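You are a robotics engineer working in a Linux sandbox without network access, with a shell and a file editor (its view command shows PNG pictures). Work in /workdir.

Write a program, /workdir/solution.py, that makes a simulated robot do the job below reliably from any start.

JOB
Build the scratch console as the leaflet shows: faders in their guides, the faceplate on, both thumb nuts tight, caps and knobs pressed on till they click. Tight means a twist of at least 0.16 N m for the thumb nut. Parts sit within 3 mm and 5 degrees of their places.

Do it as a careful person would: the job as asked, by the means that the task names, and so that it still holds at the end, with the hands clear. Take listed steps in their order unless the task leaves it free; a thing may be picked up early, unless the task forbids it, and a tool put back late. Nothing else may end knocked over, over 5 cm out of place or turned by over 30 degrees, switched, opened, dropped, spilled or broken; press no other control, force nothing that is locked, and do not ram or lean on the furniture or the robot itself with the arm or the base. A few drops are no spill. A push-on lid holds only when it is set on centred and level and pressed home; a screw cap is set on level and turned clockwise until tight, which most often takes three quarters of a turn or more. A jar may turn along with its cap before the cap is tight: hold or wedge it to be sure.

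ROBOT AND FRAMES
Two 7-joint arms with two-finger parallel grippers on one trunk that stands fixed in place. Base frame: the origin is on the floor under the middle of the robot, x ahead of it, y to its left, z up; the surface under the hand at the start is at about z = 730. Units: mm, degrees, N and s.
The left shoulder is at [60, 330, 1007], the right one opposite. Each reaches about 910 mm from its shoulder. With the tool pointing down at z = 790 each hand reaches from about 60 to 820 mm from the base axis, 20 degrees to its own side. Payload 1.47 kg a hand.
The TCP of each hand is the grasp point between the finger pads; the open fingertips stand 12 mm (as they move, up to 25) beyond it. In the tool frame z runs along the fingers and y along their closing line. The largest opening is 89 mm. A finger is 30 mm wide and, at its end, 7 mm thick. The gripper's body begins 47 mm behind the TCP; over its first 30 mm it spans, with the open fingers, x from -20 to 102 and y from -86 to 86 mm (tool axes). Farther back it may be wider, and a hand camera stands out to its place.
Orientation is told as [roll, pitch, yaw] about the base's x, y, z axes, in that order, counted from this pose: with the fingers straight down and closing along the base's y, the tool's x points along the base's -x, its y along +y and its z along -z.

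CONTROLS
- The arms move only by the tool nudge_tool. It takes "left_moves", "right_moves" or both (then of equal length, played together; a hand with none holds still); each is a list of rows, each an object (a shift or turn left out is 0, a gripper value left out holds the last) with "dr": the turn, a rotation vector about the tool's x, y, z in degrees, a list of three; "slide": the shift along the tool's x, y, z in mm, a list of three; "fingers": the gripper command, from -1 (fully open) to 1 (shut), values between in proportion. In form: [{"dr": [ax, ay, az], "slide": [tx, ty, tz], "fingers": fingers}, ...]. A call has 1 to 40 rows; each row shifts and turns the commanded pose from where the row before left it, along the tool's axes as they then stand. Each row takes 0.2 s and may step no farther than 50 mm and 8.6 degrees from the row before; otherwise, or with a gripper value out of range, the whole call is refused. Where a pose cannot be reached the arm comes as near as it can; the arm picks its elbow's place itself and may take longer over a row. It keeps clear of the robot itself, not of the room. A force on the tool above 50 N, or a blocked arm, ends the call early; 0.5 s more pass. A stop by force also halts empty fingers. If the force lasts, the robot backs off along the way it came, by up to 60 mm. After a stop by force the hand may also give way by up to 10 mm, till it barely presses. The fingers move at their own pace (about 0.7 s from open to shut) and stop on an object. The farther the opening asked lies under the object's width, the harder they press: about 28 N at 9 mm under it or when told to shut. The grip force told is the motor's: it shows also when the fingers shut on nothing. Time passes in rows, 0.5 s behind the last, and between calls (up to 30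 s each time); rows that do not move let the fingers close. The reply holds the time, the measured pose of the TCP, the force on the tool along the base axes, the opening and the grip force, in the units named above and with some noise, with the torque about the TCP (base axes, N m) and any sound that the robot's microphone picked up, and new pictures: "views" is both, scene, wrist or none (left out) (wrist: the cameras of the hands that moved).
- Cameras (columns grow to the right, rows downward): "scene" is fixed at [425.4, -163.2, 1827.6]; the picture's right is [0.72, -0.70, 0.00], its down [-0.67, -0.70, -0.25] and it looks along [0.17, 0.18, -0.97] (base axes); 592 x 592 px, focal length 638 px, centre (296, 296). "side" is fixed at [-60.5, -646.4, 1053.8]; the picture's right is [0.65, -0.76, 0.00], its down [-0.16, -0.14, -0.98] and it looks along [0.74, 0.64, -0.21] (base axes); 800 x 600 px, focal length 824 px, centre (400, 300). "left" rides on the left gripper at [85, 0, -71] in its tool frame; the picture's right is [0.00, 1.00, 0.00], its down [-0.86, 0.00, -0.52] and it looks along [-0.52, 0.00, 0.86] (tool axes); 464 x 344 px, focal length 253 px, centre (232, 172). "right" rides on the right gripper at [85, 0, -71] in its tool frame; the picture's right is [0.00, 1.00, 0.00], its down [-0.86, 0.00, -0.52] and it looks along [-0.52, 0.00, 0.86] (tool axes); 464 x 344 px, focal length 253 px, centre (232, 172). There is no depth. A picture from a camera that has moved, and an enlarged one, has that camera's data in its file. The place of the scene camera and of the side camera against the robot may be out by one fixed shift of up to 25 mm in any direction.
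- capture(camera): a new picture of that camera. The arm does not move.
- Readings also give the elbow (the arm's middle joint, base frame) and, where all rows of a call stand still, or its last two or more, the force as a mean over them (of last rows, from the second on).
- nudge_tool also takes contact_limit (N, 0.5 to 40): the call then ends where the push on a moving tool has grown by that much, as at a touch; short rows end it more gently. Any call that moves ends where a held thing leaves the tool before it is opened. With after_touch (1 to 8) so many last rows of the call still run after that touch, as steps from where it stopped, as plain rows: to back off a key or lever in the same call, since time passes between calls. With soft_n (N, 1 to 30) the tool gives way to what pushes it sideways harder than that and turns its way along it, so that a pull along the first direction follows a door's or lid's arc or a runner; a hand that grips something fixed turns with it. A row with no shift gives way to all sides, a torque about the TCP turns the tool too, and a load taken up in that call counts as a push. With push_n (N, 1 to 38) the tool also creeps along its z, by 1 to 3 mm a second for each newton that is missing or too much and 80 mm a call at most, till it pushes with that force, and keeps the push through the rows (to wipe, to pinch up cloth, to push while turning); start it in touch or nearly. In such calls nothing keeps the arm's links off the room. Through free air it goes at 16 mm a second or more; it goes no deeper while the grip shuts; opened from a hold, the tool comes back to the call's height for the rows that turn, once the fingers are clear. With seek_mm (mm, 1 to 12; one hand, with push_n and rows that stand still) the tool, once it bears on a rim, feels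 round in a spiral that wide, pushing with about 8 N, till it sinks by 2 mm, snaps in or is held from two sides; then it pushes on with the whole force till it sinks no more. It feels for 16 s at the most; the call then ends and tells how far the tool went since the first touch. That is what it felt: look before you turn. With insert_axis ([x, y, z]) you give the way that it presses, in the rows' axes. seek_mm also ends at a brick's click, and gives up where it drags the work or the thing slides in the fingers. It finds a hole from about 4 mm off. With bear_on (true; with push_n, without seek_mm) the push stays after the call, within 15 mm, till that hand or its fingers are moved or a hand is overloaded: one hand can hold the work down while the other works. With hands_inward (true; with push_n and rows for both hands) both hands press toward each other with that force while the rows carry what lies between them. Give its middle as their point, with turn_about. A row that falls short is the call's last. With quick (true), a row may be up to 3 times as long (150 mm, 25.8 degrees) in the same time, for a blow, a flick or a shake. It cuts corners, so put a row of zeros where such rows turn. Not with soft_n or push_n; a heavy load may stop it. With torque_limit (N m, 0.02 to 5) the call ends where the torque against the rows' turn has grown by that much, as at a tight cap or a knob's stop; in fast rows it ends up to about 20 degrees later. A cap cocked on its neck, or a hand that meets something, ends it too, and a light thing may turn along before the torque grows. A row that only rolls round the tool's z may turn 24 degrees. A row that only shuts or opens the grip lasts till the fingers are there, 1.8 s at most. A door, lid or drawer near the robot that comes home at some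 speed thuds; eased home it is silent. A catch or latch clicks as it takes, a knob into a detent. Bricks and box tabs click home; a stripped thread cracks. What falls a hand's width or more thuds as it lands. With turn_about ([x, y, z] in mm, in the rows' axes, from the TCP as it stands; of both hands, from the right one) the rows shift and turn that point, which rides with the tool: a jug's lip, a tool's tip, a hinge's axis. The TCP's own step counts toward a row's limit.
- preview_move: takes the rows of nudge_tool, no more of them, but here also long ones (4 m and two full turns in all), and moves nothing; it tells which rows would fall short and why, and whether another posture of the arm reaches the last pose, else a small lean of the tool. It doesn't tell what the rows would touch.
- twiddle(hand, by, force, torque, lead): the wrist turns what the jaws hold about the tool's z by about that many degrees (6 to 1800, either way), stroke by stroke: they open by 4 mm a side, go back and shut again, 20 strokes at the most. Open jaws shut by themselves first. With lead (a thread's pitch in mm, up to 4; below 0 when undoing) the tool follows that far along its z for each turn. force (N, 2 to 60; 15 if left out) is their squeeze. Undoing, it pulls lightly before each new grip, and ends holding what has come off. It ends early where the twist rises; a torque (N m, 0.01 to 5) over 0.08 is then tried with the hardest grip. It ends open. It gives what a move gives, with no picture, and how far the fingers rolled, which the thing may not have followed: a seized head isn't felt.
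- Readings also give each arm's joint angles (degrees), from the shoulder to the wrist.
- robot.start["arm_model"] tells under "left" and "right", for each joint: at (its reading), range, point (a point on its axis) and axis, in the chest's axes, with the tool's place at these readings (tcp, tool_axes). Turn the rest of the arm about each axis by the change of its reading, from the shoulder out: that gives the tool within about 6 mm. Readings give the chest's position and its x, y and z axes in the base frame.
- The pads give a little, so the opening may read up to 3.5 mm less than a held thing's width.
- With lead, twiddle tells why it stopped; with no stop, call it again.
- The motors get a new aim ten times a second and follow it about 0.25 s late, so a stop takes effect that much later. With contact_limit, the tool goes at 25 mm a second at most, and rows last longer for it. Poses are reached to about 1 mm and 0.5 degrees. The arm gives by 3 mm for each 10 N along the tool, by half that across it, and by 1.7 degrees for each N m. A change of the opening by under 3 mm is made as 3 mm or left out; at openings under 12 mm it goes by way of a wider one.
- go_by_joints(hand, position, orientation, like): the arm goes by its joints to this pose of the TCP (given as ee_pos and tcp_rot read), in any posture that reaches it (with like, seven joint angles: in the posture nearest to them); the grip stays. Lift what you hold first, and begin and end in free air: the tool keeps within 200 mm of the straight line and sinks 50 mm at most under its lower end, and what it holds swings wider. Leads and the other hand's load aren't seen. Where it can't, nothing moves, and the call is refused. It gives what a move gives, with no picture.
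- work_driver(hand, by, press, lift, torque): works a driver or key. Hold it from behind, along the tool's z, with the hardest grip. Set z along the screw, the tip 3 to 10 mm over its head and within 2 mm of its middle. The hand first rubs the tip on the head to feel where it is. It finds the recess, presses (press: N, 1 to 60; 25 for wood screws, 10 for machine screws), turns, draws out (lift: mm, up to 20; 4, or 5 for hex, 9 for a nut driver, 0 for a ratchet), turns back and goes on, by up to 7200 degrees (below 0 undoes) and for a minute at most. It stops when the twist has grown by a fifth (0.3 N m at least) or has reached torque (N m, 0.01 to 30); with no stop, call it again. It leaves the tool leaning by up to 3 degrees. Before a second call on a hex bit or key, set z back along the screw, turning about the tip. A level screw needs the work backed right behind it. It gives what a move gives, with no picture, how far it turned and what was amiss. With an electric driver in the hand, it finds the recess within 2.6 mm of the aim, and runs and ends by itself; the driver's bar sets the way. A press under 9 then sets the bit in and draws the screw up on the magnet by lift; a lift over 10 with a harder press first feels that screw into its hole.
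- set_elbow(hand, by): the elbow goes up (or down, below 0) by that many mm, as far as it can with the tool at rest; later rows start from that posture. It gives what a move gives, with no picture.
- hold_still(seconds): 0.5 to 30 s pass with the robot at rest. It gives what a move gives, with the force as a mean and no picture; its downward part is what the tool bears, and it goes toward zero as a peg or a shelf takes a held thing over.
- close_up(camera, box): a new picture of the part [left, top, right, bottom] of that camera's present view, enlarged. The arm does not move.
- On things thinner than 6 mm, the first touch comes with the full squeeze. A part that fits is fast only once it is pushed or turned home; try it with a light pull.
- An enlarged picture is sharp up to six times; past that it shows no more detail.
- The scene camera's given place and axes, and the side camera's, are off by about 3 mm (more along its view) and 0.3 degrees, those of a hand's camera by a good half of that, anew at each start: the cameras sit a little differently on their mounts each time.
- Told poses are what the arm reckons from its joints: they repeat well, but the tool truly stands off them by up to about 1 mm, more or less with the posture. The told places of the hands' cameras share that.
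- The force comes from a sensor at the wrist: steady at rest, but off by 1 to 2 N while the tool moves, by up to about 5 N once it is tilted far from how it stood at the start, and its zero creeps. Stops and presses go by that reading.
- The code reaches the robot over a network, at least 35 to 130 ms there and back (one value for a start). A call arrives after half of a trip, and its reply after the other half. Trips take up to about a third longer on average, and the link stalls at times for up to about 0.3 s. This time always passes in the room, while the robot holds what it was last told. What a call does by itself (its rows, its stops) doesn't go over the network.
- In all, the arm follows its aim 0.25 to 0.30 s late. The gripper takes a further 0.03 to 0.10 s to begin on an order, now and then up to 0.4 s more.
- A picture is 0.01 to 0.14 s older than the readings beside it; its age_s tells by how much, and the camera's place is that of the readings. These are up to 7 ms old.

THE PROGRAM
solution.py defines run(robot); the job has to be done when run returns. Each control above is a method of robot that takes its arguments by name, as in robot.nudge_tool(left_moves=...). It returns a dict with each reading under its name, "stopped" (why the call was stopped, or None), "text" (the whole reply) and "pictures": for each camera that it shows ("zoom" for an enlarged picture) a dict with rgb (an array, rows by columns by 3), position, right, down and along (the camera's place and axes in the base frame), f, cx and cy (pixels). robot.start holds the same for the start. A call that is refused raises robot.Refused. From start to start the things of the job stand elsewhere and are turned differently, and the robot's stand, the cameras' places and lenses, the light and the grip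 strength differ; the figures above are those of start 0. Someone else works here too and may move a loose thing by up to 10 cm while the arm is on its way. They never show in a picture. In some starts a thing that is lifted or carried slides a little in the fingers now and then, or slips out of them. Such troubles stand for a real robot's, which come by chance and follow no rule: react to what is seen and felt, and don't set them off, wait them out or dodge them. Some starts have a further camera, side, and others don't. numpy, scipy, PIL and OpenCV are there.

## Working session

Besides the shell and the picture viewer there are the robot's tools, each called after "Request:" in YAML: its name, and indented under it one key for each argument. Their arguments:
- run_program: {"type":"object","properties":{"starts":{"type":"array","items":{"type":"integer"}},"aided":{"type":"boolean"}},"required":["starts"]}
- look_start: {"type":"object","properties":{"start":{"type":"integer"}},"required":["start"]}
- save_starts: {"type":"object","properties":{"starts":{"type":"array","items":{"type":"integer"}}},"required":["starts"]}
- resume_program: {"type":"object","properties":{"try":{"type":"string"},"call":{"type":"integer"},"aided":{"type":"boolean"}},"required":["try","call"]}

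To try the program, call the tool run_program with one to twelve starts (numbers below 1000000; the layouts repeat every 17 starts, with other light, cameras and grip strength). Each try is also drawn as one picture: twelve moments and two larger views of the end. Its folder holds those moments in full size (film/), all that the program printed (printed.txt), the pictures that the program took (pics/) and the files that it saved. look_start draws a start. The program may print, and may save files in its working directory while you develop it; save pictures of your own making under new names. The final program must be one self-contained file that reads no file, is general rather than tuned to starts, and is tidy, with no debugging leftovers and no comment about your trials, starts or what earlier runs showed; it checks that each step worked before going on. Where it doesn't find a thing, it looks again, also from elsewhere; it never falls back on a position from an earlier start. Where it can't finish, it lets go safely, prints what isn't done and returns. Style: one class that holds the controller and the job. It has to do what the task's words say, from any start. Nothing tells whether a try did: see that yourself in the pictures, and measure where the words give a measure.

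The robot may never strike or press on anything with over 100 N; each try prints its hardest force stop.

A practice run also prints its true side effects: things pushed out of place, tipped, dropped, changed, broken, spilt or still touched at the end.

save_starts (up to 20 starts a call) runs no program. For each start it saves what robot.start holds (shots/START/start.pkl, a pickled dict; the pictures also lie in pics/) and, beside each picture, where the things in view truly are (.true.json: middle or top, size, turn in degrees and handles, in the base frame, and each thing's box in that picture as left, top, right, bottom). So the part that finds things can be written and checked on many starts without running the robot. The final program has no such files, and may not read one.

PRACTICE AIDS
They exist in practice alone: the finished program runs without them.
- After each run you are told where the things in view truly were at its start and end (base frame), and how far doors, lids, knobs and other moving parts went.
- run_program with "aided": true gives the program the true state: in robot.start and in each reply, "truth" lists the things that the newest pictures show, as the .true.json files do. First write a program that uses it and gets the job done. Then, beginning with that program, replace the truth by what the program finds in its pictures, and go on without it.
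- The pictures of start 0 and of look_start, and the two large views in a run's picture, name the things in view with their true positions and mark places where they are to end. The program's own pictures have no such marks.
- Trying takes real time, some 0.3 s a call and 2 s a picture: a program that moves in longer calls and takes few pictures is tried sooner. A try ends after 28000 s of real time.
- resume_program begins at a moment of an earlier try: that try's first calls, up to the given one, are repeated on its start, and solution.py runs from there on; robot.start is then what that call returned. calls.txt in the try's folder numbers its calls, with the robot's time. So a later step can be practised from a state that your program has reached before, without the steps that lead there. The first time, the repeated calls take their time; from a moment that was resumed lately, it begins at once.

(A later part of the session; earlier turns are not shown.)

```bash
cd /workdir; cat src/a_model.py
```

```text
"""Builds the scratch console: faders, faceplate, thumb nuts, fader caps and knobs.

Units are mm, degrees and N. A pose is a 4 x 4 matrix. A thing's own frame has its origin in the
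middle of its underside, z up, and y along the line on which the fingers usually close.
"""
import functools
import itertools
from types import SimpleNamespace

import cv2
import numpy as np
from numpy.lib.stride_tricks import sliding_window_view
from numpy.linalg import inv
from scipy.spatial.transform import Rotation

TABLE = 730.0
BOARD, GUIDE, RIM, DECK = 43.2, 54.3, 66.0, 68.0      # heights in the console
LEVER_TOP = SHAFT_TOP = 86.0
STUD_TOP = 76.6
CAP_SEAT, KNOB_SEAT = 72.0, 71.0
FULL_OPENING = 88.8
WRIST = 247.0                   # from the TCP back to the wrist
REACH = 685.0                   # from the shoulder, with the fingers straight down
MARGIN, GRAZE = 3.0, 0.7        # the least room round the hand, and under it on the table
GUIDES = [('channel fader', -8, 55, 0), ('channel fader', -8, -55, 0), ('crossfader', -84, 0, 90)]
STUDS = [(105, -80), (-105, 80)]
SHAFTS = [('filter knob', 78, 48), ('master knob', 78, 0), ('filter knob', 78, -48)]


# ---------------------------------------------------------------------------------------- poses

def wrap(angle, period=360):
    return (angle + period / 2) % period - period / 2


def unit(angle):
    return np.array([np.cos(np.radians(angle)), np.sin(np.radians(angle)), 0.0])


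def bearing(vector):
    return np.degrees(np.arctan2(vector[1], vector[0]))


def pose(x=0.0, y=0.0, z=0.0, yaw=0.0):
    T = np.eye(4)
    T[:3, 0], T[:3, 1], T[:3, 3] = unit(yaw), unit(yaw + 90), (x, y, z)
    return T


def turn(x=0.0, y=0.0, z=0.0):
    T = np.eye(4)
    T[:3, :3] = cv2.Rodrigues(np.radians([x, y, z], dtype=float))[0]
    return T


def turn_vector(T):
    return Rotation.from_matrix(T[:3, :3]).as_rotvec(degrees=True)


def apply(T, points):
    return np.asarray(points, float) @ T[:3, :3].T + T[:3, 3]


def raised(T, by):
    return pose(z=by) @ T


def tool_pose(point, heading, lean=0.0):
    """The tool with its camera toward `heading`; the fingertips swing that way by `lean`."""
    return pose(*point, heading) @ np.diag([1.0, -1, -1, 1]) @ turn(y=lean)


def heading_of(tool):
    return bearing(tool[:3, 1]) + 90


def angle_between(A, B):
    return np.degrees(np.arccos(np.clip(((A[:3, :3] * B[:3, :3]).sum() - 1) / 2, -1, 1)))


def distance(A, B):
    return np.linalg.norm(A[:3, 3] - B[:3, 3])


def solve_arm(model, goal, joints):
    """The joint angles near `joints` that bring the tool to `goal` (chest frame), or None."""
    joints, free = np.array(joints, float), [0, 1, 3, 4, 5, 6]
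    for _ in range(20):
        T, axes, points = np.eye(4), [], []
        for angle, axis, point in zip(joints - model['at'], model['axis'], model['point']):
            axes.append(T[:3, :3] @ axis)
            points.append(apply(T, point))
            link = turn(*np.multiply(axis, angle))
            link[:3, 3] = point - link[:3, :3] @ point
            T = T @ link
        tcp, rest = apply(T, model['tcp']), goal[:3, :3] @ model['tool_axes'] @ T[:3, :3].T
        error = np.r_[goal[:3, 3] - tcp, 200 * cv2.Rodrigues(rest)[0].ravel()]
        if np.linalg.norm(error) < 2:
            return joints
        slopes = np.c_[np.cross(axes, tcp - np.array(points)), 200 * np.array(axes)][free]
        change = np.degrees(np.linalg.solve(slopes @ slopes.T + 25 * np.eye(6), slopes @ error))
        joints[free] += change * min(1, 30 / abs(change).max())
    return None


# --------------------------------------------------------------------------------------- shapes

def piece(role, x, y, half_x, half_y, z0, z1, corner=0.0, bevel=0.0):
    """An upright prism with rounded corners.

    Roles: a 'solid' is seen and is in the way, a 'block' is only in the way, a 'hull' and a
    'hole' are only seen, 'top' and 'bottom' are flat marks that face up or down.
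    """
    return SimpleNamespace(role=role, centre=np.array([x, y, (z0 + z1) / 2]), corner=corner,
                           half=np.array([half_x, half_y, (z1 - z0) / 2]), bevel=bevel)


def disc(role, x, y, radius, z0, z1, bevel=0.0):
    return piece(role, x, y, radius, radius, z0, z1, radius, bevel)


def shifted(pieces, x, y, z, yaw=0):
    """The pieces moved within their frame; `yaw` is 0 or 90 and the pieces lie on their axis."""
    order = [1, 0, 2] if yaw else [0, 1, 2]
    return [SimpleNamespace(**{**vars(p), 'centre': p.centre[order] + (x, y, z),
                               'half': p.half[order]}) for p in pieces]


def fader_shape(length, width, slot):
    return [piece('solid', 0, 0, length - 0.3, width - 0.3, 0, 22),
            piece('top', 0, 0, slot, 1.7, 22, 22), piece('solid', 0, 0, 3, 1.25, 22, 42.8)]


def chassis_shape():
    pieces = [piece('hull', 0, 0, 125, 100, 0, RIM), piece('hole', 0, 0, 122, 97, BOARD, RIM),
              piece('block', 0, 0, 125, 100, 0, BOARD)]
    for side in (-1, 1):
        pieces += [piece('block', side * 123.5, 0, 1.5, 100, 0, RIM),
                   piece('block', 0, side * 98.5, 125, 1.5, 0, RIM)]
    for kind, x, y, yaw in GUIDES:
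        length, width = SHAPES[kind][0].half[:2] + 3.6
        pieces += shifted([piece('solid', 0, 0, length, width, BOARD, GUIDE)], x, y, 0, yaw)
    for _, x, y in SHAFTS:
        pieces += [piece('solid', x, y, 6.7, 6.7, BOARD, 64),
                   disc('solid', x, y, 3, 64, SHAFT_TOP, 1)]
    for x, y in STUDS:
        pieces += [disc('block', x, y, 6, BOARD, RIM), disc('solid', x, y, 3, RIM, STUD_TOP, 1)]
    return pieces


def plate_shape():
    pieces = [piece('solid', 0, 0, 125, 100, 0, 2), piece('solid', 0, 0, 34, 15, 2, 20, 1.5, 1.5)]
    for kind, x, y, yaw in GUIDES:
        pieces += shifted([piece('hole', 0, 0, 29.3 if yaw else 26.4, 2.75, 0, 2)], x, y, 0, yaw)
    pieces += [disc('hole', x, y, 4.3, 0, 2) for _, x, y in SHAFTS]
    return pieces + [disc('hole', x, y, 3.5, 0, 2) for x, y in STUDS]


def fingertip(opening):
    """How far the fingertips stand beyond the TCP."""
    return np.sqrt(55 ** 2 - (opening / 2 - 9) ** 2) - 29.9


def gripper_shape(opening):
    gap, tip = opening / 2, fingertip(opening)
    pieces = [piece('block', 0, 0, 28, 53, -85, -45), piece('block', 0, 0, 38, 53, -155, -85),
              piece('block', 0, 0, 48, 48, -300, -155), piece('block', -43, 0, 13, 15, -118, -81),
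              piece('block', 93, 0, 18, 13, -98, -65), piece('block', 57, 0, 20, 6, -125, -90)]
    knuckle = 58 + opening / 3
    for side in (-1, 1):
        for inner, outer, half_x, z0, z1 in ((gap, gap + 7, 15, tip - 10, tip),
                                             (gap, gap + 14, 15, tip - 42, tip - 10),
                                             (gap - 8, gap + 30, 14, tip - 56, tip - 42),
                                             (gap - 8, knuckle, 12, tip - 95, tip - 56)):
            pieces.append(piece('block', 0, side * (inner + outer) / 2, half_x,
                                (outer - inner) / 2, z0, z1))
    return pieces


CAP = [piece('solid', 0, 0, 6.1, 11, 0, 19, 1.5, 1.5), piece('top', 0, 0, 0.8, 9.5, 19, 19),
       piece('bottom', 0, 0, 3.4, 1.55, 0, 0)]
KNOB = [disc('solid', 0, 0, 10.4, 0, 17.4), disc('solid', 0, 0, 9, 19.4, 20),
        disc('top', 0, 0, 6.6, 20, 20), disc('bottom', 0, 0, 3.2, 0, 0)]
NUT = [disc('solid', 0, 0, 12.3, 6.8, 16.7), disc('solid', 0, 0, 7.5, 0, 5),
       disc('block', 0, 0, 10.5, 16.7, 18), disc('top', 0, 0, 11, 18, 18),
       disc('bottom', 0, 0, 4.2, 0, 0), disc('bottom', 0, 0, 3.1, 0, 0)]
SHAPES = {'channel fader': fader_shape(39, 12, 26), 'crossfader': fader_shape(46, 14, 29),
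          'channel cap': CAP, 'crossfader cap': CAP, 'filter knob': KNOB, 'master knob': KNOB,
          'thumb nut': NUT, 'faceplate': plate_shape()}
SHAPES['chassis'] = chassis_shape()


def solids(pieces):
    return [p for p in pieces if p.role in ('solid', 'block')]


def outline(p, step):
    """Points round a piece's cross-section, and their outward normals."""
    points, normals = [], []
    core = p.half[:2] - p.corner
    for side in range(4):
        normal, along = unit(90 * side)[:2].round(), unit(90 * side + 90)[:2].round()
        reach, span = abs(normal) @ core, abs(along) @ core
        count = int(np.ceil(2 * span / step))
        for t in (np.arange(count) + 0.5) / max(count, 1) * 2 - 1:
            points.append(normal * (reach + p.corner) + along * span * t)
            normals.append(normal)
        count = int(np.ceil(p.corner * np.pi / 2 / step))
        for angle in (np.arange(count) + 0.5) / max(count, 1) * 90:
            normals.append(unit(90 * side + angle)[:2])
            points.append(normal * reach + along * span + normals[-1] * p.corner)
    return np.array(points) + p.centre[:2], np.array(normals)


def skin(pieces, step=5.0):
    """Points that cover the surface of the solid pieces."""
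    clouds = []
    for p in solids(pieces):
        axes = [np.linspace(-1, 1, min(int(np.ceil(2 * h / step)), 12) + 1) for h in p.half]
        grid = np.stack(np.meshgrid(*axes), -1).reshape(-1, 3)
        grid = grid[abs(grid).max(1) > 0.999] * p.half
        core = np.clip(grid[:, :2], p.corner - p.half[:2], p.half[:2] - p.corner)
        out = grid[:, :2] - core
        grid[:, :2] = core + out * np.minimum(1, p.corner / (np.hypot(*out.T) + 1e-9))[:, None]
        clouds.append(grid + p.centre)
    return np.concatenate(clouds)


@functools.cache
def gripper_skin(opening):
    return skin(gripper_shape(opening))


def clearance(points, things, limit=30.0):
    """The least distance, up to `limit`, from points to things, each given as (pose, pieces)."""
    least = limit
    for T, pieces in things:
        local = ((points - T[:3, 3]) @ T[:3, :3]).T.copy()
        low, high = local.min(1), local.max(1)
        for p in solids(pieces):
            if np.any(p.centre + p.half < low - least) or np.any(p.centre - p.half > high + least):
                continue
            x, y, z = abs(local - p.centre[:, None]) - (p.half - (p.corner, p.corner, 0))[:, None]
            near = np.maximum(np.maximum(x, y) - p.corner, z) < least
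            x, y, z = x[near], y[near], z[near]
            flat = np.hypot(x.clip(0), y.clip(0)) + np.maximum(x, y).clip(None, 0) - p.corner
            gap = np.hypot(flat.clip(0), z.clip(0)) + np.maximum(flat, z).clip(None, 0)
            least = gap.min(initial=least)
    return least


def is_round(kind):
    return kind.endswith(('knob', 'nut'))


def levelling(kind, T, centre):
    """The least turn about `centre` that brings a part at pose T level, as it would rest."""
    if is_round(kind):
        T = T @ pose(yaw=bearing(T[2]))
    up = T[:3, np.argmax(abs(T[2, :3]))]
    axis = np.cross(up * np.sign(up[2]), (0, 0, 1))
    sine = np.linalg.norm(axis) + 1e-12
    return pose(*centre) @ turn(*axis / sine * np.degrees(np.arcsin(sine))) @ pose(*-centre)


def resting_poses(kind):
    """The ways a part can rest on a level surface, with the turn after which each looks alike."""
    if kind in ('faceplate', 'chassis'):
        ways = [(turn(), 360)]
    elif kind.endswith('fader'):
        ways = [(turn(), 180), (turn(x=90), 360)]
    elif is_round(kind):
        ways = [(turn(), 0), (turn(x=180), 0), (turn(y=90), 360)]
        ways += [(turn(y=53), 360)] if kind == 'thumb nut' else []
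    else:
        ways = [(turn(), 180), (turn(x=180), 180), (turn(y=90), 360), (turn(x=90), 360)]
    return [(set_on_level(kind, R), period) for R, period in ways]


def leaning_poses(kind):
    """Typical ways in which a part lies when it has fallen against something."""
    if kind == 'faceplate':
        return [(turn(*22 * unit(side)[:2]), 360) for side in range(0, 360, 90)]
    ways = [turn(x=45), turn(y=150)] if kind.endswith('fader') else [turn(y=45), turn(y=135)]
    return [(set_on_level(kind, R), 360) for R in ways]


def set_on_level(kind, R):
    """A part turned by R, moved so that it rests on z = 0 with its middle over the origin."""
    points = apply(R, SKINS[kind])
    return pose(*-apply(R, SHAPES[kind][0].centre)[:2], -points[:, 2].min()) @ R


def make_step(kind, x, y, yaw, seat, entry):
    """A part's place in the console; it meets its guide, stud or shaft at the height `entry`."""
    return SimpleNamespace(kind=kind, place=pose(x, y, seat, yaw), travel=entry - seat,
                           pieces=shifted(SHAPES[kind], x, y, seat, yaw))


SKINS = {kind: skin(pieces, 3.0) for kind, pieces in SHAPES.items()}
RESTS = {kind: resting_poses(kind) for kind in SHAPES}
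HANDLES = {kind: SHAPES[kind][:1] for kind in SHAPES}
HANDLES.update({kind: solids(SHAPES[kind]) for kind in ('channel fader', 'crossfader')},
               faceplate=SHAPES['faceplate'][1:2])
HANDLES['thumb nut'].append(disc('solid', 0, 0, 7.5, 0, 18))
CAP_FOR = {'channel fader': 'channel cap', 'crossfader': 'crossfader cap'}
STEPS = ([make_step(*guide, BOARD, GUIDE) for guide in GUIDES]
         + [make_step('faceplate', 0, 0, 0, RIM, SHAFT_TOP)]
         + [make_step('thumb nut', x, y, 0, DECK, STUD_TOP) for x, y in STUDS]
         + [make_step(CAP_FOR[kind], *place, CAP_SEAT, LEVER_TOP) for kind, *place in GUIDES]
         + [make_step(*shaft, 0, KNOB_SEAT, SHAFT_TOP) for shaft in SHAFTS])
SMALL_KINDS = [kind for kind in SHAPES if kind not in ('faceplate', 'chassis')]
```

```bash
cd /workdir; cat src/b_vision.py
```

```text
# --------------------------------------------------------------------------------------- vision

def make_view(rgb, T, f, cx, cy, screens=()):
    """A picture from a camera at pose T; `screens` are things that may hide what is sought."""
    rgb = np.asarray(rgb, np.float32)
    view = SimpleNamespace(rgb=rgb, soft=cv2.GaussianBlur(np.sqrt(rgb + 10), (0, 0), 0.9), T=T,
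                           f=f, centre=np.array([cx, cy]), screens=list(screens))
    view.screened = silhouette(view, screens, 1.0)
    return view


def project(view, points):
    local = (np.asarray(points, float) - view.T[:3, 3]) @ view.T[:3, :3]
    return view.centre + view.f * local[..., :2] / np.maximum(local[..., 2:], 1.0)


def rays(view, pixels):
    flat = (np.asarray(pixels, float) - view.centre) / view.f
    return np.concatenate([flat, np.ones_like(flat[..., :1])], -1) @ view.T[:3, :3].T


def on_level(view, pixels, z):
    ray = rays(view, pixels)
    return view.T[:3, 3] + ray * (z - view.T[2, 3]) / np.minimum(ray[..., 2:], -1e-3)


def in_picture(view, pixels, margin=3):
    size = np.array(view.rgb.shape[1::-1])
    return np.all((pixels > margin) & (pixels < size - margin), -1)


def sample(image, pixels):
    pixels = (pixels - 0.5).astype(np.float32)
    return cv2.remap(image, pixels[..., 0], pixels[..., 1], cv2.INTER_LINEAR,
                     borderMode=cv2.BORDER_REPLICATE)


def hidden(points, eye, things, swell=0.0):
    """Which points have one of the things between them and the eye."""
    out = np.zeros(len(points), bool)
    for T, pieces in things:
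        start = (points - T[:3, 3]) @ T[:3, :3]
        way = (eye - points) @ T[:3, :3] + 1e-9
        for p in solids(pieces):
            half = p.half - 0.25 - 0.45 * p.bevel + swell
            a, b = (p.centre - half - start) / way, (p.centre + half - start) / way
            near, far = np.maximum(np.minimum(a, b).max(1), 0), np.maximum(a, b).min(1)
            hit = (near < far) & (near < 0.8)
            if p.corner == p.half[0]:
                off, flat = (start - p.centre)[:, :2], way[:, :2]
                closest = np.clip(-(off * flat).sum(1) / (flat ** 2).sum(1), near, far)
                hit &= np.hypot(*(off + closest[:, None] * flat).T) < half[0]
            out |= hit
    return out


def piece_edges(p, eye, step):
    """Points and directions of the edges that a piece shows to an eye in its frame."""
    flat, normal = outline(p, step)
    z0, z1 = p.centre[2] - p.half[2], p.centre[2] + p.half[2]
    ahead = ((eye[:2] - flat) * normal).sum(1)
    facing = ahead > 0
    along = np.c_[-normal[:, 1], normal[:, 0], 0 * ahead]
    if p.role in ('top', 'bottom', 'hole'):
        shown = np.full(len(flat), eye[2] < z0 if p.role == 'bottom' else eye[2] > z1)
        return np.c_[flat, np.where(facing, z1, z0)][shown], along[shown]
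    points, directions = [], []
    for z, up in ((z1, 1), (z0, -1)):
        above = (eye[2] - z) * up
        shown = facing != (above > 0)
        slant = np.hypot(ahead, above)
        inward, down = p.bevel * (1 - abs(above) / slant), p.bevel * (1 - abs(ahead) / slant)
        points.append(np.c_[flat - normal * inward[:, None], z - up * down][shown])
        directions.append(along[shown])
    count = int((z1 - z0 - 2 * p.bevel) / step)
    heights = z0 + p.bevel + (np.arange(count) + 0.5) * (z1 - z0 - 2 * p.bevel) / max(count, 1)
    for signs in itertools.product((-1, 1), repeat=2):
        core = p.centre[:2] + signs * (p.half[:2] - p.corner)
        sight = (eye[:2] - core) * signs
        if sight[0] * sight[1] < 0:
            spot = core + p.corner * abs(sight[::-1]) * signs / np.hypot(*sight)
            points.append(np.c_[np.tile(spot, (count, 1)), heights])
            directions.append(np.tile([0.0, 0, 1], (count, 1)))
    return np.concatenate(points), np.concatenate(directions)


def edges(pieces, T, view, step):
    """The edges of a thing at pose T that a view should show, in the base frame."""
    eye = view.T[:3, 3]
    found = [piece_edges(p, (eye - T[:3, 3]) @ T[:3, :3], step) for p in pieces
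             if p.role != 'block']
    points = apply(T, np.concatenate([f[0] for f in found]))
    directions = np.concatenate([f[1] for f in found]) @ T[:3, :3].T
    shown = ~hidden(points, eye, [(T, pieces)]) & ~hidden(points, eye, view.screens, 1.0)
    return points[shown], directions[shown]


def match(view, points, directions, span):
    """Seeks each edge point in the picture, up to `span` mm to either side.

    Gives the points in view, how far each lies from the edge that was found, the direction in
    which that is measured, and how plain that edge is (0 to 1).
    """
    pixels = project(view, points)
    tangent = project(view, points + 0.1 * directions) - pixels
    scale = np.maximum((points - view.T[:3, 3]) @ view.T[:3, 2], 1.0) / view.f
    length = np.hypot(*tangent.T)
    keep = in_picture(view, pixels) & (length * scale > 0.03)
    if not keep.any():
        return np.zeros((0, 3)), np.zeros(0), np.zeros((0, 3)), np.zeros(0)
    points, pixels, scale = points[keep], pixels[keep], scale[keep]
    tangent = tangent[keep] / length[keep, None]
    normal = tangent[:, ::-1] * (1, -1)
    reach = max(1.5, span / np.median(scale))
    steps = np.arange(-np.ceil(reach) - 1, np.ceil(reach) + 1.01, 0.5)
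    line = pixels[:, None] + steps[:, None] * normal[:, None]
    profile = sum(sample(view.soft, line + k * tangent[:, None]) for k in (-1.5, 0, 1.5)) / 3
    slope = np.linalg.norm(profile[:, 2:] - profile[:, :-2], axis=2)
    peaks = slope[:, 1:-1] * (slope[:, 1:-1] >= slope[:, 2:]) * (slope[:, 1:-1] > slope[:, :-2])
    best = (np.sqrt(peaks) * np.exp(-(steps[2:-2] / reach) ** 2)).argmax(1)
    rows = np.arange(len(best))
    a, b, c = (slope[rows, best + k] for k in range(3))
    offset = steps[best + 2] + np.clip(0.25 * (a - c) / np.minimum(a - 2 * b + c, -1e-6), -0.5, 0.5)
    found = pixels + offset[:, None] * normal
    across = np.cross(rays(view, found), rays(view, found + tangent))
    across /= np.linalg.norm(across, axis=1, keepdims=True)
    plain = np.clip(peaks[rows, best] / 0.25 - 0.5, 0, 1)
    return points, ((points - view.T[:3, 3]) * across).sum(1), across, plain


def grain(view, T):
    """The size of one pixel at a pose."""
    return distance(T, view.T) / view.f


def refine(views, pieces, T, freedom, spans, axes=np.eye(3), mount=None):
    """Fits a thing's pose to the edges in the views.

    `freedom` holds the likely size of its three shifts and three turns, along `axes`. With
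    `mount`, the same for the camera's seat on the hand, that is fitted too and the views follow.
    Gives the pose and the change of the seat.
    """
    sigma = np.r_[freedom, np.zeros(6) if mount is None else mount] + 1e-6
    total, seat = np.zeros(12), np.eye(4)
    for span in spans:
        rows, gaps, weights = [], [], []
        middle = apply(T, pieces[0].centre)
        for view in views:
            size = grain(view, T)
            points, gap, across, plain = match(view, *edges(pieces, T, view, 4 * size), span)
            eye, camera = view.T[:3, 3], view.T[:3, :3]
            rows.append(np.c_[across @ axes, np.radians(np.cross(points - middle, across)) @ axes,
                              -across @ camera,
                              -np.radians(np.cross(points - eye, across)) @ camera])
            gaps.append(gap)
            weights.append(plain)
        rows, gaps, weights = (np.concatenate(a) for a in (rows, gaps, weights))
        change = np.zeros(12)
        for width in (span, span / 2, span / 3, span / 4, span / 4):
            w = weights / (width ** 2 + (gaps + rows @ change) ** 2) / 10
            change = -np.linalg.solve(rows.T * w @ rows + np.diag(sigma ** -2),
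                                      rows.T * w @ gaps + total / sigma ** 2)
        total += change
        T = pose(*middle + axes @ change[:3]) @ turn(*axes @ change[3:6]) @ pose(*-middle) @ T
        if mount is not None:
            move = pose(*change[6:9]) @ turn(*change[9:])
            seat = seat @ move
            for view in views:
                view.T = view.T @ move
    return T, seat


def support(views, pieces, T):
    """The share of a thing's edges that the views bear out, and the length of its edges in view."""
    good = length = 0.0
    for view in views:
        size = grain(view, T)
        slack = max(0.55, 0.8 * size)
        _, gap, _, plain = match(view, *edges(pieces, T, view, 3 * size), 2 * slack)
        good += 3 * size * (plain * np.exp(-(gap / slack) ** 4)).sum()
        length += 3 * size * len(gap)
    return good / max(length, 1e-6), length


def search(view, pieces, rest, period, centre, radius):
    """The likeliest poses of a thing that rests as `rest` within `radius` of `centre`."""
    size = np.linalg.norm(pieces[0].half[:2]) + pieces[0].half[2]
    cell = max(size / 30, 1.2 * grain(view, pose(*centre)))
    reach, rim = int(radius / cell), int((1.4 * size + 25) / cell)
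    middle = centre + apply(rest, pieces[0].centre) + (0, 0, abs(rest[2, :3]) @ pieces[0].half)
    top = middle[2]
    ticks = np.arange(-reach - rim, reach + rim + 1) * cell
    grid = middle + np.stack(np.meshgrid(ticks, ticks, [0.0], indexing='ij'), -1)[:, :, 0]
    pixels = project(view, grid)
    blur = 0.5 * cell / grain(view, pose(*middle))
    flat = sample(cv2.GaussianBlur(view.soft, (0, 0), blur), pixels)
    gx, gy = np.gradient(flat, axis=(0, 1))
    answers = []
    for angle in np.radians(np.arange(12) * 15):
        across = np.linalg.norm(gx * np.cos(angle) + gy * np.sin(angle), axis=2)
        along = np.linalg.norm(gy * np.cos(angle) - gx * np.sin(angle), axis=2)
        answer = np.maximum(across - 2 * along, 0)
        answer = cv2.dilate((answer / (answer + 0.3)).astype(np.float32), np.ones((2, 2)))
        answers.append(np.where(in_picture(view, pixels, 0), answer - 0.35, np.float32(0)))
    windows = sliding_window_view(np.array(answers), (2 * reach + 1,) * 2, axis=(1, 2))
    bare = SimpleNamespace(T=view.T, screens=[])
    found = []
    for yaw in np.arange(0, max(period, 1), min(15, np.degrees(2.5 * cell / size))):
        points, directions = edges(pieces, pose(*centre, yaw) @ rest, bare, 2.5 * cell)
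        spots = on_level(view, project(view, points), top)
        ahead = on_level(view, project(view, points + 0.1 * directions), top) - spots
        slots = np.round(np.degrees(np.arctan2(ahead[:, 1], ahead[:, 0])) / 15 + 6).astype(int) % 12
        i, j = np.clip(np.round((spots - middle)[:, :2] / cell).astype(int) + rim, 0, 2 * rim).T
        votes = windows[slots, i, j].sum(0)
        best = np.unravel_index(votes.argmax(), votes.shape)
        shift = (np.array(best) - reach - 0.5) * cell
        found.append((votes[best] * cell, pose(*centre + np.r_[shift, 0], yaw) @ rest))
    return sorted(found, key=lambda f: -f[0]), cell


def fit_pose(views, pieces, T, freedom, spans, axes=np.eye(3)):
    """A fitted pose with the share of its edges that is borne out, and its merit as a find."""
    T, _ = refine(views, pieces, T, freedom, spans, axes)
    share, length = support(views, pieces, T)
    return SimpleNamespace(T=T, share=share, merit=(share - 0.5) * length)


def fit_level(view, pieces, T, span, period=360):
    """Fits a thing that rests on a level surface."""
    spans = np.geomspace(span, max(0.5, 0.6 * grain(view, T)), 5)
    rise = pieces[0].half.max() / 50
    return fit_pose([view], pieces, T, (30, 30, rise, 0, 0, 20 if period else 0), spans)


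def fit_tilted(views, pieces, guesses):
    """Free fits of a thing that may lean on others, from level guesses and from tilted ones."""
    size = np.linalg.norm(pieces[0].half)
    tip = min(35, 2400 / size)

    def fit(T, x=0.0, y=0.0):
        centre = apply(T, pieces[0].centre)
        return fit_pose(views, pieces, pose(*centre) @ turn(x, y) @ pose(*-centre) @ T,
                        (10, 10, 10, 15, 15, 15), np.geomspace(2 + size / 6, 0.7, 10))

    fits = sorted(map(fit, guesses), key=lambda found: -found.merit)
    return fits + [fit(found.T, *tip * unit(side)[:2])
                   for found in fits[:4] for side in range(0, 360, 60)]


def locate(view, pieces, rests, centre, radius):
    """Fits of a thing that rests within `radius` of `centre` on a level surface, best first."""
    fits = []
    for rest, period in rests:
        guesses, cell = search(view, pieces, rest, period, centre, radius)
        tried = []
        for _, T in guesses[:12]:
            if len(tried) < 2 and all(angle_between(T, other) > 40 for other in tried):
                tried.append(T)
                fits.append(fit_level(view, pieces, T, 3 * cell, period))
    return sorted(fits, key=lambda fit: -fit.merit)


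def polygon_mask(view, points):
    mask = np.zeros(view.rgb.shape[:2], np.uint8)
    pixels = np.clip(project(view, points) - 0.5, -20000, 20000).round().astype(np.int32)
    return cv2.fillConvexPoly(mask, cv2.convexHull(pixels), 1) > 0


def silhouette(view, things, swell=0.0):
    """The pixels that the things cover."""
    mask = np.zeros(view.rgb.shape[:2], bool)
    for T, pieces in things:
        for p in solids(pieces):
            core, rim = p.half[:2] - p.corner, p.corner + swell
            ring = np.array([np.sign(u) * core + rim * u for u in
                             (unit(angle)[:2] for angle in np.arange(15, 360, 30))])
            points = apply(T, np.concatenate([np.c_[ring, np.full(12, side * (p.half[2] + swell))]
                                              for side in (-1, 1)]) + p.centre)
            if ((points - view.T[:3, 3]) @ view.T[:3, 2]).min() > 5:
                mask |= polygon_mask(view, points)
    return mask


def tones(view):
    """The redness, yellowness and brightness of each pixel, on a log scale."""
    red, green, blue = np.log(cv2.GaussianBlur(view.rgb, (0, 0), 0.8) + 8).transpose(2, 0, 1)
    return np.dstack([red - green, green - blue, green])


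def wood_tone(view):
    tone = tones(view)
    return np.median(tone[np.all(tone > (0.0, 0.15, np.log(50)), -1)], axis=0)


def bare_table(view, wood):
    """Which pixels show the table: those that are smooth and have the tone of its `wood`."""
    red, yellow, bright = (tones(view) - wood).transpose(2, 0, 1)
    kernel = np.ones((3, 3), np.uint8)
    fine = cv2.GaussianBlur(np.log(view.rgb[..., 1] + 8), (0, 0), 0.5)
    rough = cv2.morphologyEx(fine, cv2.MORPH_GRADIENT, kernel) > 0.3
    return opened((abs(red) < 0.06) & (abs(yellow) < 0.14) & (bright > -1.0) & ~rough, 3)


def is_board(tone):
    """Which pixels show the green circuit board, by their tone counted from that of the wood."""
    return (tone[..., 0] < -0.4) & (tone[..., 1] > -0.3)


def has_colours_of(kind, view, wood, T):
    """Whether the view shows the colours of a kind of part where one at pose T would be."""
    tone = tones(view) - wood
    shape = silhouette(view, [(T, SHAPES[kind])]) & ~view.screened
    rim = silhouette(view, [(T, SHAPES[kind])], 8.0) & ~shape & ~view.screened
    inner = tone[shape]
    if (len(inner) < 20 or bare_table(view, wood)[shape].mean() > 0.6
            or is_board(inner).mean() > 0.35):
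        return False
    red, yellow = inner[:, 0] + 0.11, inner[:, 1] + 0.37
    hue = np.degrees(np.arctan2(yellow, red))[(np.hypot(red, yellow) > 0.6) | (red > 0.35)]
    counts = np.histogram(hue, (-25, 25, 62, 100))[0]
    if counts.max() > 0.12 * len(inner):
        return kind == ('crossfader cap', 'master knob', 'thumb nut')[counts.argmax()]
    around = np.median(tone[rim, 2]) if rim.any() else 0.0
    dark, light = np.percentile(inner[:, 2], (15, 70)) - around
    return {'filter knob': dark < -0.5, 'channel cap': light > -0.75}.get(
        kind, kind.endswith(('fader', 'plate')))


def recognise(view, wood, kinds, centre, radius):
    """The part of one of these kinds that best explains the edges and colours near a point."""
    fits = [SimpleNamespace(kind=kind, **vars(fit)) for kind in kinds
            for fit in locate(view, SHAPES[kind], RESTS[kind], centre, radius) if fit.share > 0.62]
    return next((fit for fit in sorted(fits, key=lambda fit: -fit.merit)
                 if has_colours_of(fit.kind, view, wood, fit.T)), None)


def patches(view, mask):
    """The patches of a mask as they lie on the table: middle, area, radius, and whether whole."""
    mask = opened(mask, 3).astype(np.uint8)
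    screened = cv2.dilate(view.screened.astype(np.uint8), np.ones((5, 5), np.uint8))
    for contour in cv2.findContours(mask, cv2.RETR_EXTERNAL, cv2.CHAIN_APPROX_NONE)[0]:
        columns, rows = contour[:, 0].T
        pixels = contour[:, 0] + 0.5
        points = on_level(view, pixels, TABLE + 12)[:, :2].astype(np.float32)
        centre, radius = cv2.minEnclosingCircle(points)
        yield SimpleNamespace(
            centre=np.r_[centre, TABLE], area=cv2.contourArea(points), radius=radius,
            whole=in_picture(view, pixels).all() and not screened[rows, columns].any())


def opened(mask, size):
    kernel = np.ones((size, size), np.uint8)
    return cv2.morphologyEx(mask.astype(np.uint8), cv2.MORPH_OPEN, kernel) > 0


def largest(mask):
    """The largest connected region of a mask."""
    count, labels, stats, _ = cv2.connectedComponentsWithStats(mask.astype(np.uint8))
    return labels == 1 + stats[1:, cv2.CC_STAT_AREA].argmax() if count > 1 else mask


def map_room(views, things, behind):
    """The table's outline and the fixed things round it, from views in which wood is marked.

    What covers the table beyond x = `behind`, and is none of the `things`, is the leaflet.
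    """
    grid = np.stack(np.meshgrid(np.arange(100, 1200, 4), np.arange(-900, 900, 4), [TABLE],
                                indexing='ij'), -1)[:, :, 0]
    seen, wood = np.zeros((2,) + grid.shape[:2], bool)
    for view in views:
        pixels = project(view, grid)
        covered = view.screened | silhouette(view, things, 8.0)
        shown = in_picture(view, pixels) & (sample(covered.astype(np.float32), pixels) == 0)
        seen |= shown
        wood |= shown & (sample(view.wood.astype(np.float32), pixels) > 0.5)
    hull = cv2.convexHull(np.argwhere(opened(wood, 9))[:, ::-1].astype(np.int32))
    table = grid[hull[:, 0, 1], hull[:, 0, 0], :2].astype(np.float32)
    low, high = table.min(0), table.max(0)
    room = [(pose(z=TABLE), [piece('block', 0, 0, 3000, 3000, -100, GRAZE - MARGIN),
                             piece('block', 0, low[1] - 250, 3000, 100, 0, 1000),
                             piece('block', high[0] + 200, 0, 100, 3000, 0, 1000)])]
    inside = cv2.fillConvexPoly(np.zeros(wood.shape, np.uint8), hull, 1) > 0
    covered = largest(opened(inside & seen & ~wood & (grid[..., 0] > behind), 7))
    columns = np.flatnonzero(covered.any(0))
    if len(columns) > 25:
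        front = grid[covered.argmax(0)[columns], columns]
        depths = {yaw: front @ unit(yaw) for yaw in range(-45, 46)}
        feet = {yaw: front[depth < np.percentile(depth, 5) + 6] for yaw, depth in depths.items()}
        yaw = max(feet, key=lambda yaw: len(feet[yaw]) - 0.01 * abs(yaw))
        foot = feet[yaw]
        half = np.ptp(foot @ unit(yaw + 90)) / 2
        room.append((pose(*(foot[0] + foot[-1]) / 2, yaw) @ turn(y=17),
                     [piece('block', 60, 0, 63, max(half, 420 - half) + 5, -10, 275)]))
    return table, room
```

```bash
cd /workdir; sed -n 1,420p src/c_console.py
```

```text
# ------------------------------------------------------------------------------------ the robot

def camera_pose(picture):
    T = np.eye(4)
    T[:3] = np.transpose([picture[key] for key in ('right', 'down', 'along', 'position')])
    return T


def middle(part):
    return apply(part.T, SHAPES[part.kind][0].centre)


def underside(part):
    return apply(part.T, SKINS[part.kind])[:, 2].min()


def gap_between(part, other):
    return clearance(apply(part.T, SKINS[part.kind]), [(other.T, SHAPES[other.kind])], 100.0)


def hands_for(kind):
    """The hand that fits a kind of part, and the other one."""
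    return ('left', 'right') if kind == 'faceplate' else ('right', 'left')


def upright(part):
    return part.T[2, 2] > 0.8


def lying(part):
    return abs(part.T[2, 2]) < 0.7


class Console:
    """Moves the arms, keeps a map of the table, and builds the console step by step.

    A step that goes wrong raises RuntimeError; the hand is then freed and the step begun anew.
    """

    def __init__(self, robot):
        self.robot, self.now, self.heard = robot, dict(robot.start), ''
        self.hand, self.mount, self.wood, self.calibrated = 'right', {}, {}, set()
        for hand in ('left', 'right'):
            self.mount[hand] = inv(self.tool(hand)) @ camera_pose(robot.start['pictures'][hand])
        self.chest = pose(*robot.start['chest position'])
        self.chest[:3, :3] = np.transpose(robot.start['chest axes'])
        self.table, self.room = None, []        # the table's outline, and what stands fixed
        self.console = self.home = None         # where the chassis is, and where it was found
        self.pieces = list(SHAPES['chassis'])   # the console as far as it is built
        self.parts, self.puzzles = [], []       # loose parts, and spots where something else lies
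        self.bumps = []                         # poses that the hand has tried in vain
        self.held, self.begun, self.done = None, False, []

    # ---- readings and plain moves

    def command(self, control, **arguments):
        reply = getattr(self.robot, control)(**arguments)
        self.now.update(reply)
        self.heard += ' '.join(line for line in reply['text'].splitlines() if 'heard:' in line)
        return reply

    def read(self, name):
        return self.now[f'{self.hand}_{name}']

    def tool(self, hand=None):
        roll, pitch, yaw = self.now[f'{hand or self.hand}_tcp_rot']
        return (pose(*self.now[f'{hand or self.hand}_ee_pos'], yaw) @ turn(y=pitch) @ turn(x=roll)
                @ turn(y=180))

    def nudge(self, rows, **options):
        """Plays the rows; tells whether they ended early at a touch that was asked for."""
        for first in range(0, len(rows), 40):
            moves = {f'{self.hand}_moves': rows[first:first + 40]}
            stopped = self.command('nudge_tool', **moves, **options)['stopped']
            if stopped and ('as was asked' in stopped or 'seek_mm' in options
                            and 'left the tool' not in stopped and 'limit' not in stopped):
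                return True
            if stopped:
                raise RuntimeError(stopped)
        return False

    def follow(self, poses, aim=None, **options):
        """Moves through poses; `aim` is the commanded pose, where a load holds the tool off it."""
        steps = [inv(a) @ b for a, b in zip([self.tool() if aim is None else aim] + poses, poses)]
        rows = [{'slide': T[:3, 3].tolist(), 'dr': turn_vector(T).tolist()} for T in steps]
        return self.nudge(rows + [{}, {}], **options)

    def line(self, goal, step=40.0):
        """Poses on the straight way from the tool to a goal."""
        start = self.tool()
        count = int(max(distance(start, goal) / step, angle_between(start, goal) / 8)) + 1
        shift, twist = goal[:3, 3] - start[:3, 3], turn_vector(inv(start) @ goal)
        return [pose(*shift * t) @ start @ turn(*twist * t)
                for t in np.arange(1, count + 1) / count]

    def feel(self, goal, step=5.0, force=4.0):
        """Goes straight to a goal; tells whether something was touched on the way."""
        return self.follow(self.line(goal, step), contact_limit=force)

    def rise(self, by):
        self.follow(self.line(raised(self.tool(), by), 20))

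    def lower(self, goal, step=5.0, slack=0.0):
        """Goes to a goal on a way that should be free, but for its last `slack` mm."""
        if self.feel(goal, step) and distance(self.tool(), goal) > slack:
            self.bumps.append(goal)
            raise RuntimeError('the hand met something on its way')

    def grip(self, opening):
        self.nudge([{'fingers': float(np.clip(1 - 2 * opening / FULL_OPENING, -1, 1))}, {}])

    # ---- reach and room

    def shoulder(self, hand=None):
        return apply(self.chest, self.robot.start['arm_model'][hand or self.hand]['point'][0])

    def polar(self, point, hand=None):
        """The level distance and the bearing of a point from the shoulder."""
        offset = point - self.shoulder(hand)
        return np.hypot(*offset[:2]), bearing(offset)

    def twist(self, tool, hand=None):
        """How far the camera is turned from pointing away from the shoulder."""
        return wrap(heading_of(tool) - self.polar(apply(tool, (0, 0, -WRIST)), hand)[1])

    def posture(self, tool, hand=None):
        """Joint angles for a pose, well clear of the arm's limits, or None."""
        model = self.robot.start['arm_model'][hand or self.hand]
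        wrist = apply(tool, (0, 0, -WRIST))
        radius, azimuth = self.polar(wrist, hand)
        cramped = (wrist[0] < 190 and abs(wrist[1]) < 330
                   or min(self.polar(wrist, side)[0] for side in ('left', 'right')) < 260)
        if cramped or radius > REACH + 20:
            return None
        side = np.sign(model['axis'][0][2])
        joints = solve_arm(model, inv(self.chest) @ tool,
                           [side * azimuth, 30, 0, 90, 0, 60, -side * self.twist(tool, hand)])
        if joints is None or not (40 < joints[3] < 160 and abs(joints[4]) < 125
                                  and joints[5] > 15 and abs(joints[6]) < 158):
            return None
        return joints

    def reaches(self, tool, hand=None):
        return self.posture(tool, hand) is not None

    def bumped(self, tool):
        """How often the hand has tried about this pose in vain."""
        return sum(distance(tool, bump) < 60 and angle_between(tool, bump) < 35
                   for bump in self.bumps)

    def obstacles(self, without=None):
        things = self.room + [(p.T, SHAPES[p.kind]) for p in self.parts if p is not without]
        return things + ([] if self.console is None else [(self.console, self.pieces)])

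    def room_for(self, tool, opening, without=None):
        return clearance(apply(tool, gripper_skin(round(opening))), self.obstacles(without))

    def room_with_load(self, tool):
        room = self.room_for(tool, self.read('opening'))
        if self.held:
            load = apply(tool @ self.held.hold, SKINS[self.held.kind])
            room = clearance(load, self.obstacles(), room)
        return room

    def on_table(self, point, margin=0.0):
        return cv2.pointPolygonTest(self.table, (float(point[0]), float(point[1])), True) > margin

    # ---- long moves

    def arc(self, start, goal, tuck):
        """Poses that swing the wrist round the shoulder, drawn in by `tuck` half way."""
        ends = [np.r_[self.polar(apply(T, (0, 0, -WRIST))), T[2, 3], self.twist(T),
                      turn_vector(inv(tool_pose((0, 0, 0), heading_of(T))) @ T)]
                for T in (start, goal)]
        roll = self.read('joint angles')[6] * np.sign(self.shoulder()[1])
        ends[0][3] = roll + wrap(ends[0][3] - roll)

        def at(t):
            radius, azimuth, z, twist, *tilt = ends[0] + t * (ends[1] - ends[0])
            T = tool_pose((0, 0, z), azimuth + twist) @ turn(*tilt)
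            wrist = self.shoulder() + (radius - tuck * np.sin(np.pi * t)) * unit(azimuth)
            T[:2, 3] = wrist[:2] + WRIST * T[:2, 2]
            return T

        fine = [at(t) for t in np.linspace(0, 1, 13)]
        pace = max(max(distance(a, b) / 36, angle_between(a, b) / 7.5)
                   for a, b in zip(fine, fine[1:]))
        return [at(t) for t in np.linspace(0, 1, int(12 * pace) + 2)]

    def route(self, goal):
        """The lowest way across to above a goal that keeps well clear of everything."""
        start, best, best_room = self.tool(), None, 8.0
        lowest = min(start[2, 3], goal[2, 3])
        for tuck, level in itertools.product((0, 90), np.arange(lowest, TABLE + 380, 20)):
            ends = [raised(T, max(level - T[2, 3], 0)) for T in (start, goal)]
            poses, room = self.arc(*ends, tuck), 22.0
            for T in poses[::-1]:
                room = min(room, self.room_with_load(T)) if room > best_room else room
            if room > best_room and not self.reaches(poses[-1]):
                room -= 13
            if room > best_room:
                best, best_room = poses, room
            if best_room >= 22:
                break
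        if best is None:
            self.bumps.append(goal)
            raise RuntimeError('no clear way for the hand')
        return best

    def swing(self, goal):
        """Goes by the joints, through free air, into the usual posture at a pose."""
        joints = self.posture(goal)
        if joints is None:
            raise RuntimeError('a pose is out of reach')
        angles = Rotation.from_matrix((goal @ turn(y=180))[:3, :3]).as_euler('xyz', degrees=True)
        self.command('go_by_joints', hand=self.hand, position=goal[:3, 3].tolist(),
                     orientation=angles.tolist(), like=joints.tolist())

    def reset_posture(self):
        tool = self.tool()
        self.rise(max(TABLE + 220 - tool[2, 3], 0))
        azimuth = self.polar(tool[:3, 3])[1]
        point = self.shoulder() + 480 * unit(azimuth)
        self.swing(tool_pose(np.r_[point[:2], TABLE + 260], azimuth))

    def travel(self, goal):
        for attempt in range(2):
            if attempt or abs(self.read('joint angles')[2]) > 55 and not self.held:
                self.reset_posture()
            poses = self.route(goal)
            poses = self.line(poses[0], 25) + poses[1:]
            drop = poses[-1][2, 3] - goal[2, 3]
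            self.follow(poses + [raised(goal, z) for z in np.arange(0, drop - 1, 25)[::-1]])
            if distance(self.tool(), goal) < 5 and angle_between(self.tool(), goal) < 2.5:
                return
        self.bumps.append(goal)
        raise RuntimeError('the hand did not get to its goal')

    def parking(self):
        shoulder = self.shoulder()
        point = shoulder + 400 * unit(20 * np.sign(shoulder[1]))
        return tool_pose(np.r_[point[:2], TABLE + 270], bearing(point - shoulder))

    def use(self, hand):
        if hand != self.hand:
            self.travel(self.parking())
            self.hand = hand

    # ---- looking

    def view(self, point=None, size=0.0):
        """A picture from the hand's camera; with a point, of `size` mm round it."""
        tool, wide = self.tool(), self.robot.start['pictures'][self.hand]
        camera = tool @ self.mount[self.hand]
        if point is None:
            picture = self.command('capture', camera=self.hand)['pictures'][self.hand]
        else:
            local = apply(inv(camera), point)
            frame = np.array(wide['rgb'].shape[1::-1])
            half = frame / 2 * np.clip(size * wide['f'] / max(local[2], 1) / frame[1], 1 / 6, 1)
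            centre = np.clip((wide['cx'], wide['cy']) + wide['f'] * local[:2] / max(local[2], 1),
                             half, frame - half)
            box = np.r_[centre - half, centre + half].round().astype(int).tolist()
            picture = self.command('close_up', camera=self.hand, box=box)['pictures']['zoom']
        screens = [(tool, gripper_shape(self.read('opening')))]
        if self.held:
            screens.append((tool @ self.held.hold, SHAPES[self.held.kind]))
        return make_view(picture['rgb'], camera, picture['f'], picture['cx'], picture['cy'],
                         screens)

    def view_of(self, kind, T):
        """A close view of a part, of which the console may hide some."""
        main = SHAPES[kind][0]
        view = self.view(apply(T, main.centre), 2 * np.linalg.norm(main.half) + 35)
        view.screens.append((self.console, self.pieces))
        return view

    def aim(self, point, offsets):
        """Brings the camera to one of the offsets from a point, facing it; tells if it could."""
        options = []
        for offset, twist, lean in itertools.product(offsets, range(-120, 121, 30), (0, 15, 30, 45)):
            tool = tool_pose((0, 0, 0), self.polar(point)[1] + twist, lean)
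            camera = tool @ self.mount[self.hand]
            tool[:3, 3] = point + offset - camera[:3, 3]
            across, down, depth = -np.asarray(offset) @ camera[:3, :3]
            if abs(across) < 0.55 * depth and -0.45 * depth < down < 0.1 * depth:
                options.append((np.hypot(across, down) / depth + abs(twist) / 300, tool))
        for _, tool in sorted(options, key=lambda option: option[0]):
            if not self.bumped(tool) and self.reaches(tool) and self.room_with_load(tool) > 20:
                self.travel(tool)
                return True
        return False

    def look_down(self, x, y, height=400):
        """A wide view from above a spot on the table, or None where the arm can't get there."""
        if self.read('opening') > 30 and not self.held:
            self.grip(20)
        spot = np.array([x, y, TABLE])
        outward = unit(self.polar(spot)[1])
        if not any(self.aim(spot, [height * (outward * slope + (0, 0, 1))])
                   for slope in (0, 0.25, -0.25, 0.55)):
            return None
        view = self.view()
        self.wood.setdefault(self.hand, wood_tone(view))
        return view

    def views_round(self, point, size=1000.0):
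        """Views of `size` mm round a point, from above and from three sides."""
        radius, azimuth = self.polar(point)
        nearer = point - max(radius - 580, 0) * unit(azimuth)
        self.grip(20)
        return [self.view(point, size)
                for side, slope in ((100, 130), (0, 0), (0, 130), (-100, 130))
                if self.aim(nearer, [slope * unit(azimuth + side) + (0, 0, 220)])]

    def notice(self, view):
        """Brings the map of loose parts up to date with a wide view."""
        view.wood = bare_table(view, self.wood[self.hand])
        fixed = view.screened | silhouette(view, self.room[1:] + [(self.console, self.pieces)], 5.0)
        for part in self.parts:
            shape = silhouette(view, [(part.T, SHAPES[part.kind])])
            if (in_picture(view, project(view, middle(part)), 20)
                    and (shape & ~fixed & view.wood).sum() > max(0.75 * shape.sum(), 40)):
                self.forget(part)
        tried = []
        while True:
            known = fixed | silhouette(view, [(p.T, SHAPES[p.kind]) for p in self.parts], 5.0)
            fresh = [patch for patch in patches(view, ~view.wood & ~known)
                     if self.worth_a_look(view, patch)
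                     and all(np.linalg.norm(patch.centre - spot) > 6 for spot in tried)]
            if not fresh:
                return
            patch = max(fresh, key=lambda patch: patch.area)
            tried.append(patch.centre)
            if patch.area > 20000:
                kinds, radius, closer = ['faceplate'], 70, view
            else:
                kinds = [k for k in SMALL_KINDS if patch.area > 700 or not k.endswith('fader')]
                radius = max(14, patch.radius - 10)
                closer = self.view(patch.centre + (0, 0, 10), 2 * patch.radius + 50)
            part = recognise(closer, self.wood[self.hand], kinds, patch.centre, radius)
            if part:
                self.enter(part)
            elif all(np.linalg.norm(patch.centre - spot) > 40 for spot in self.puzzles):
                self.puzzles.append(patch.centre)

    def worth_a_look(self, view, patch):
        slant = np.linalg.norm(patch.centre[:2] - view.T[:2, 3]) / (view.T[2, 3] - TABLE)
        if self.table is not None and not self.on_table(patch.centre):
            return False
        if patch.area > 20000:
            return (self.missing('faceplate') and patch.area < 90000 and slant < 1
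                    and (self.hand == 'left' or self.table is not None))
        return patch.whole and 150 < patch.area < 7000 and patch.radius < 90 and slant < 0.9

    def enter(self, part):
        """Puts a part on the map in place of any that would overlap it."""
        part.sure = False
        self.parts = [p for p in self.parts if gap_between(part, p) > -2
                      and np.linalg.norm(middle(p) - middle(part)) > 10] + [part]

    def forget(self, part):
        self.parts = [p for p in self.parts if p is not part]

    def known(self, kind):
        return [part for part in self.parts if part.kind == kind]

    def missing(self, kind):
        needed = sum(step.kind == kind for step in STEPS[len(self.done):])
        return len(self.known(kind)) + bool(self.held and self.held.kind == kind) < needed

    def plate_on(self):
        return any(step.kind == 'faceplate' for step in self.done)

    def footing(self):
        return raised(self.console, TABLE - self.console[2, 3])

    def fit_console(self, view):
        """Corrects the console's pose from a view; tells whether it is about where it was."""
        view.screens += [(p.T, SHAPES[p.kind]) for p in self.parts]
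        fit = fit_pose([view], self.pieces, self.footing(), (10, 10, 0.5, 0, 0, 5),
                       np.geomspace(7, 0.7 * grain(view, self.console), 6))
        if fit.merit > 20:
            self.console = fit.T
        return fit.merit > 20

    def find_console(self):
        """Looks for the console where it was last, then all over the table."""
        spots = [(620, 0), (600, -250), (500, 150), (420, -100)]
        for spot in ([] if self.console is None else [self.console[:2, 3]]) + spots:
            view = self.look_down(*spot)
            if view is None:
                continue
            board = largest(opened(is_board(tones(view) - self.wood[self.hand]), 3))
            centre, radius = np.r_[spot, TABLE], 150
            if board.sum() > 4000:
                centre = on_level(view, np.argwhere(board).mean(0)[::-1], TABLE + BOARD)
                centre[2], radius = TABLE, 90
            fit = locate(view, self.pieces, RESTS['chassis'], centre, radius)[0]
            if fit.share > 0.55 and fit.merit > 80:
                self.console = fit.T
                return
        raise RuntimeError('the chassis was not found')

    def calibrate(self):
        """Finds how the camera sits on the hand, from views of the console from several sides."""
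        views = self.views_round(self.console[:3, 3] + (0, 0, RIM))
        if len(views) < 2:
            raise RuntimeError('the console could not be seen from two sides')
        T, seat = refine(views, self.pieces, self.footing(), (10, 10, 0.3, 0, 0, 5),
                         np.geomspace(8, 0.7, 8), mount=(3, 3, 3, 0.4, 0.4, 0.4))
        if support(views, self.pieces, T)[0] < 0.55:
            self.find_console()
            raise RuntimeError('the console is not where it was')
        self.console, self.mount[self.hand] = T, self.mount[self.hand] @ seat
        self.calibrated.add(self.hand)

    def survey(self):
```

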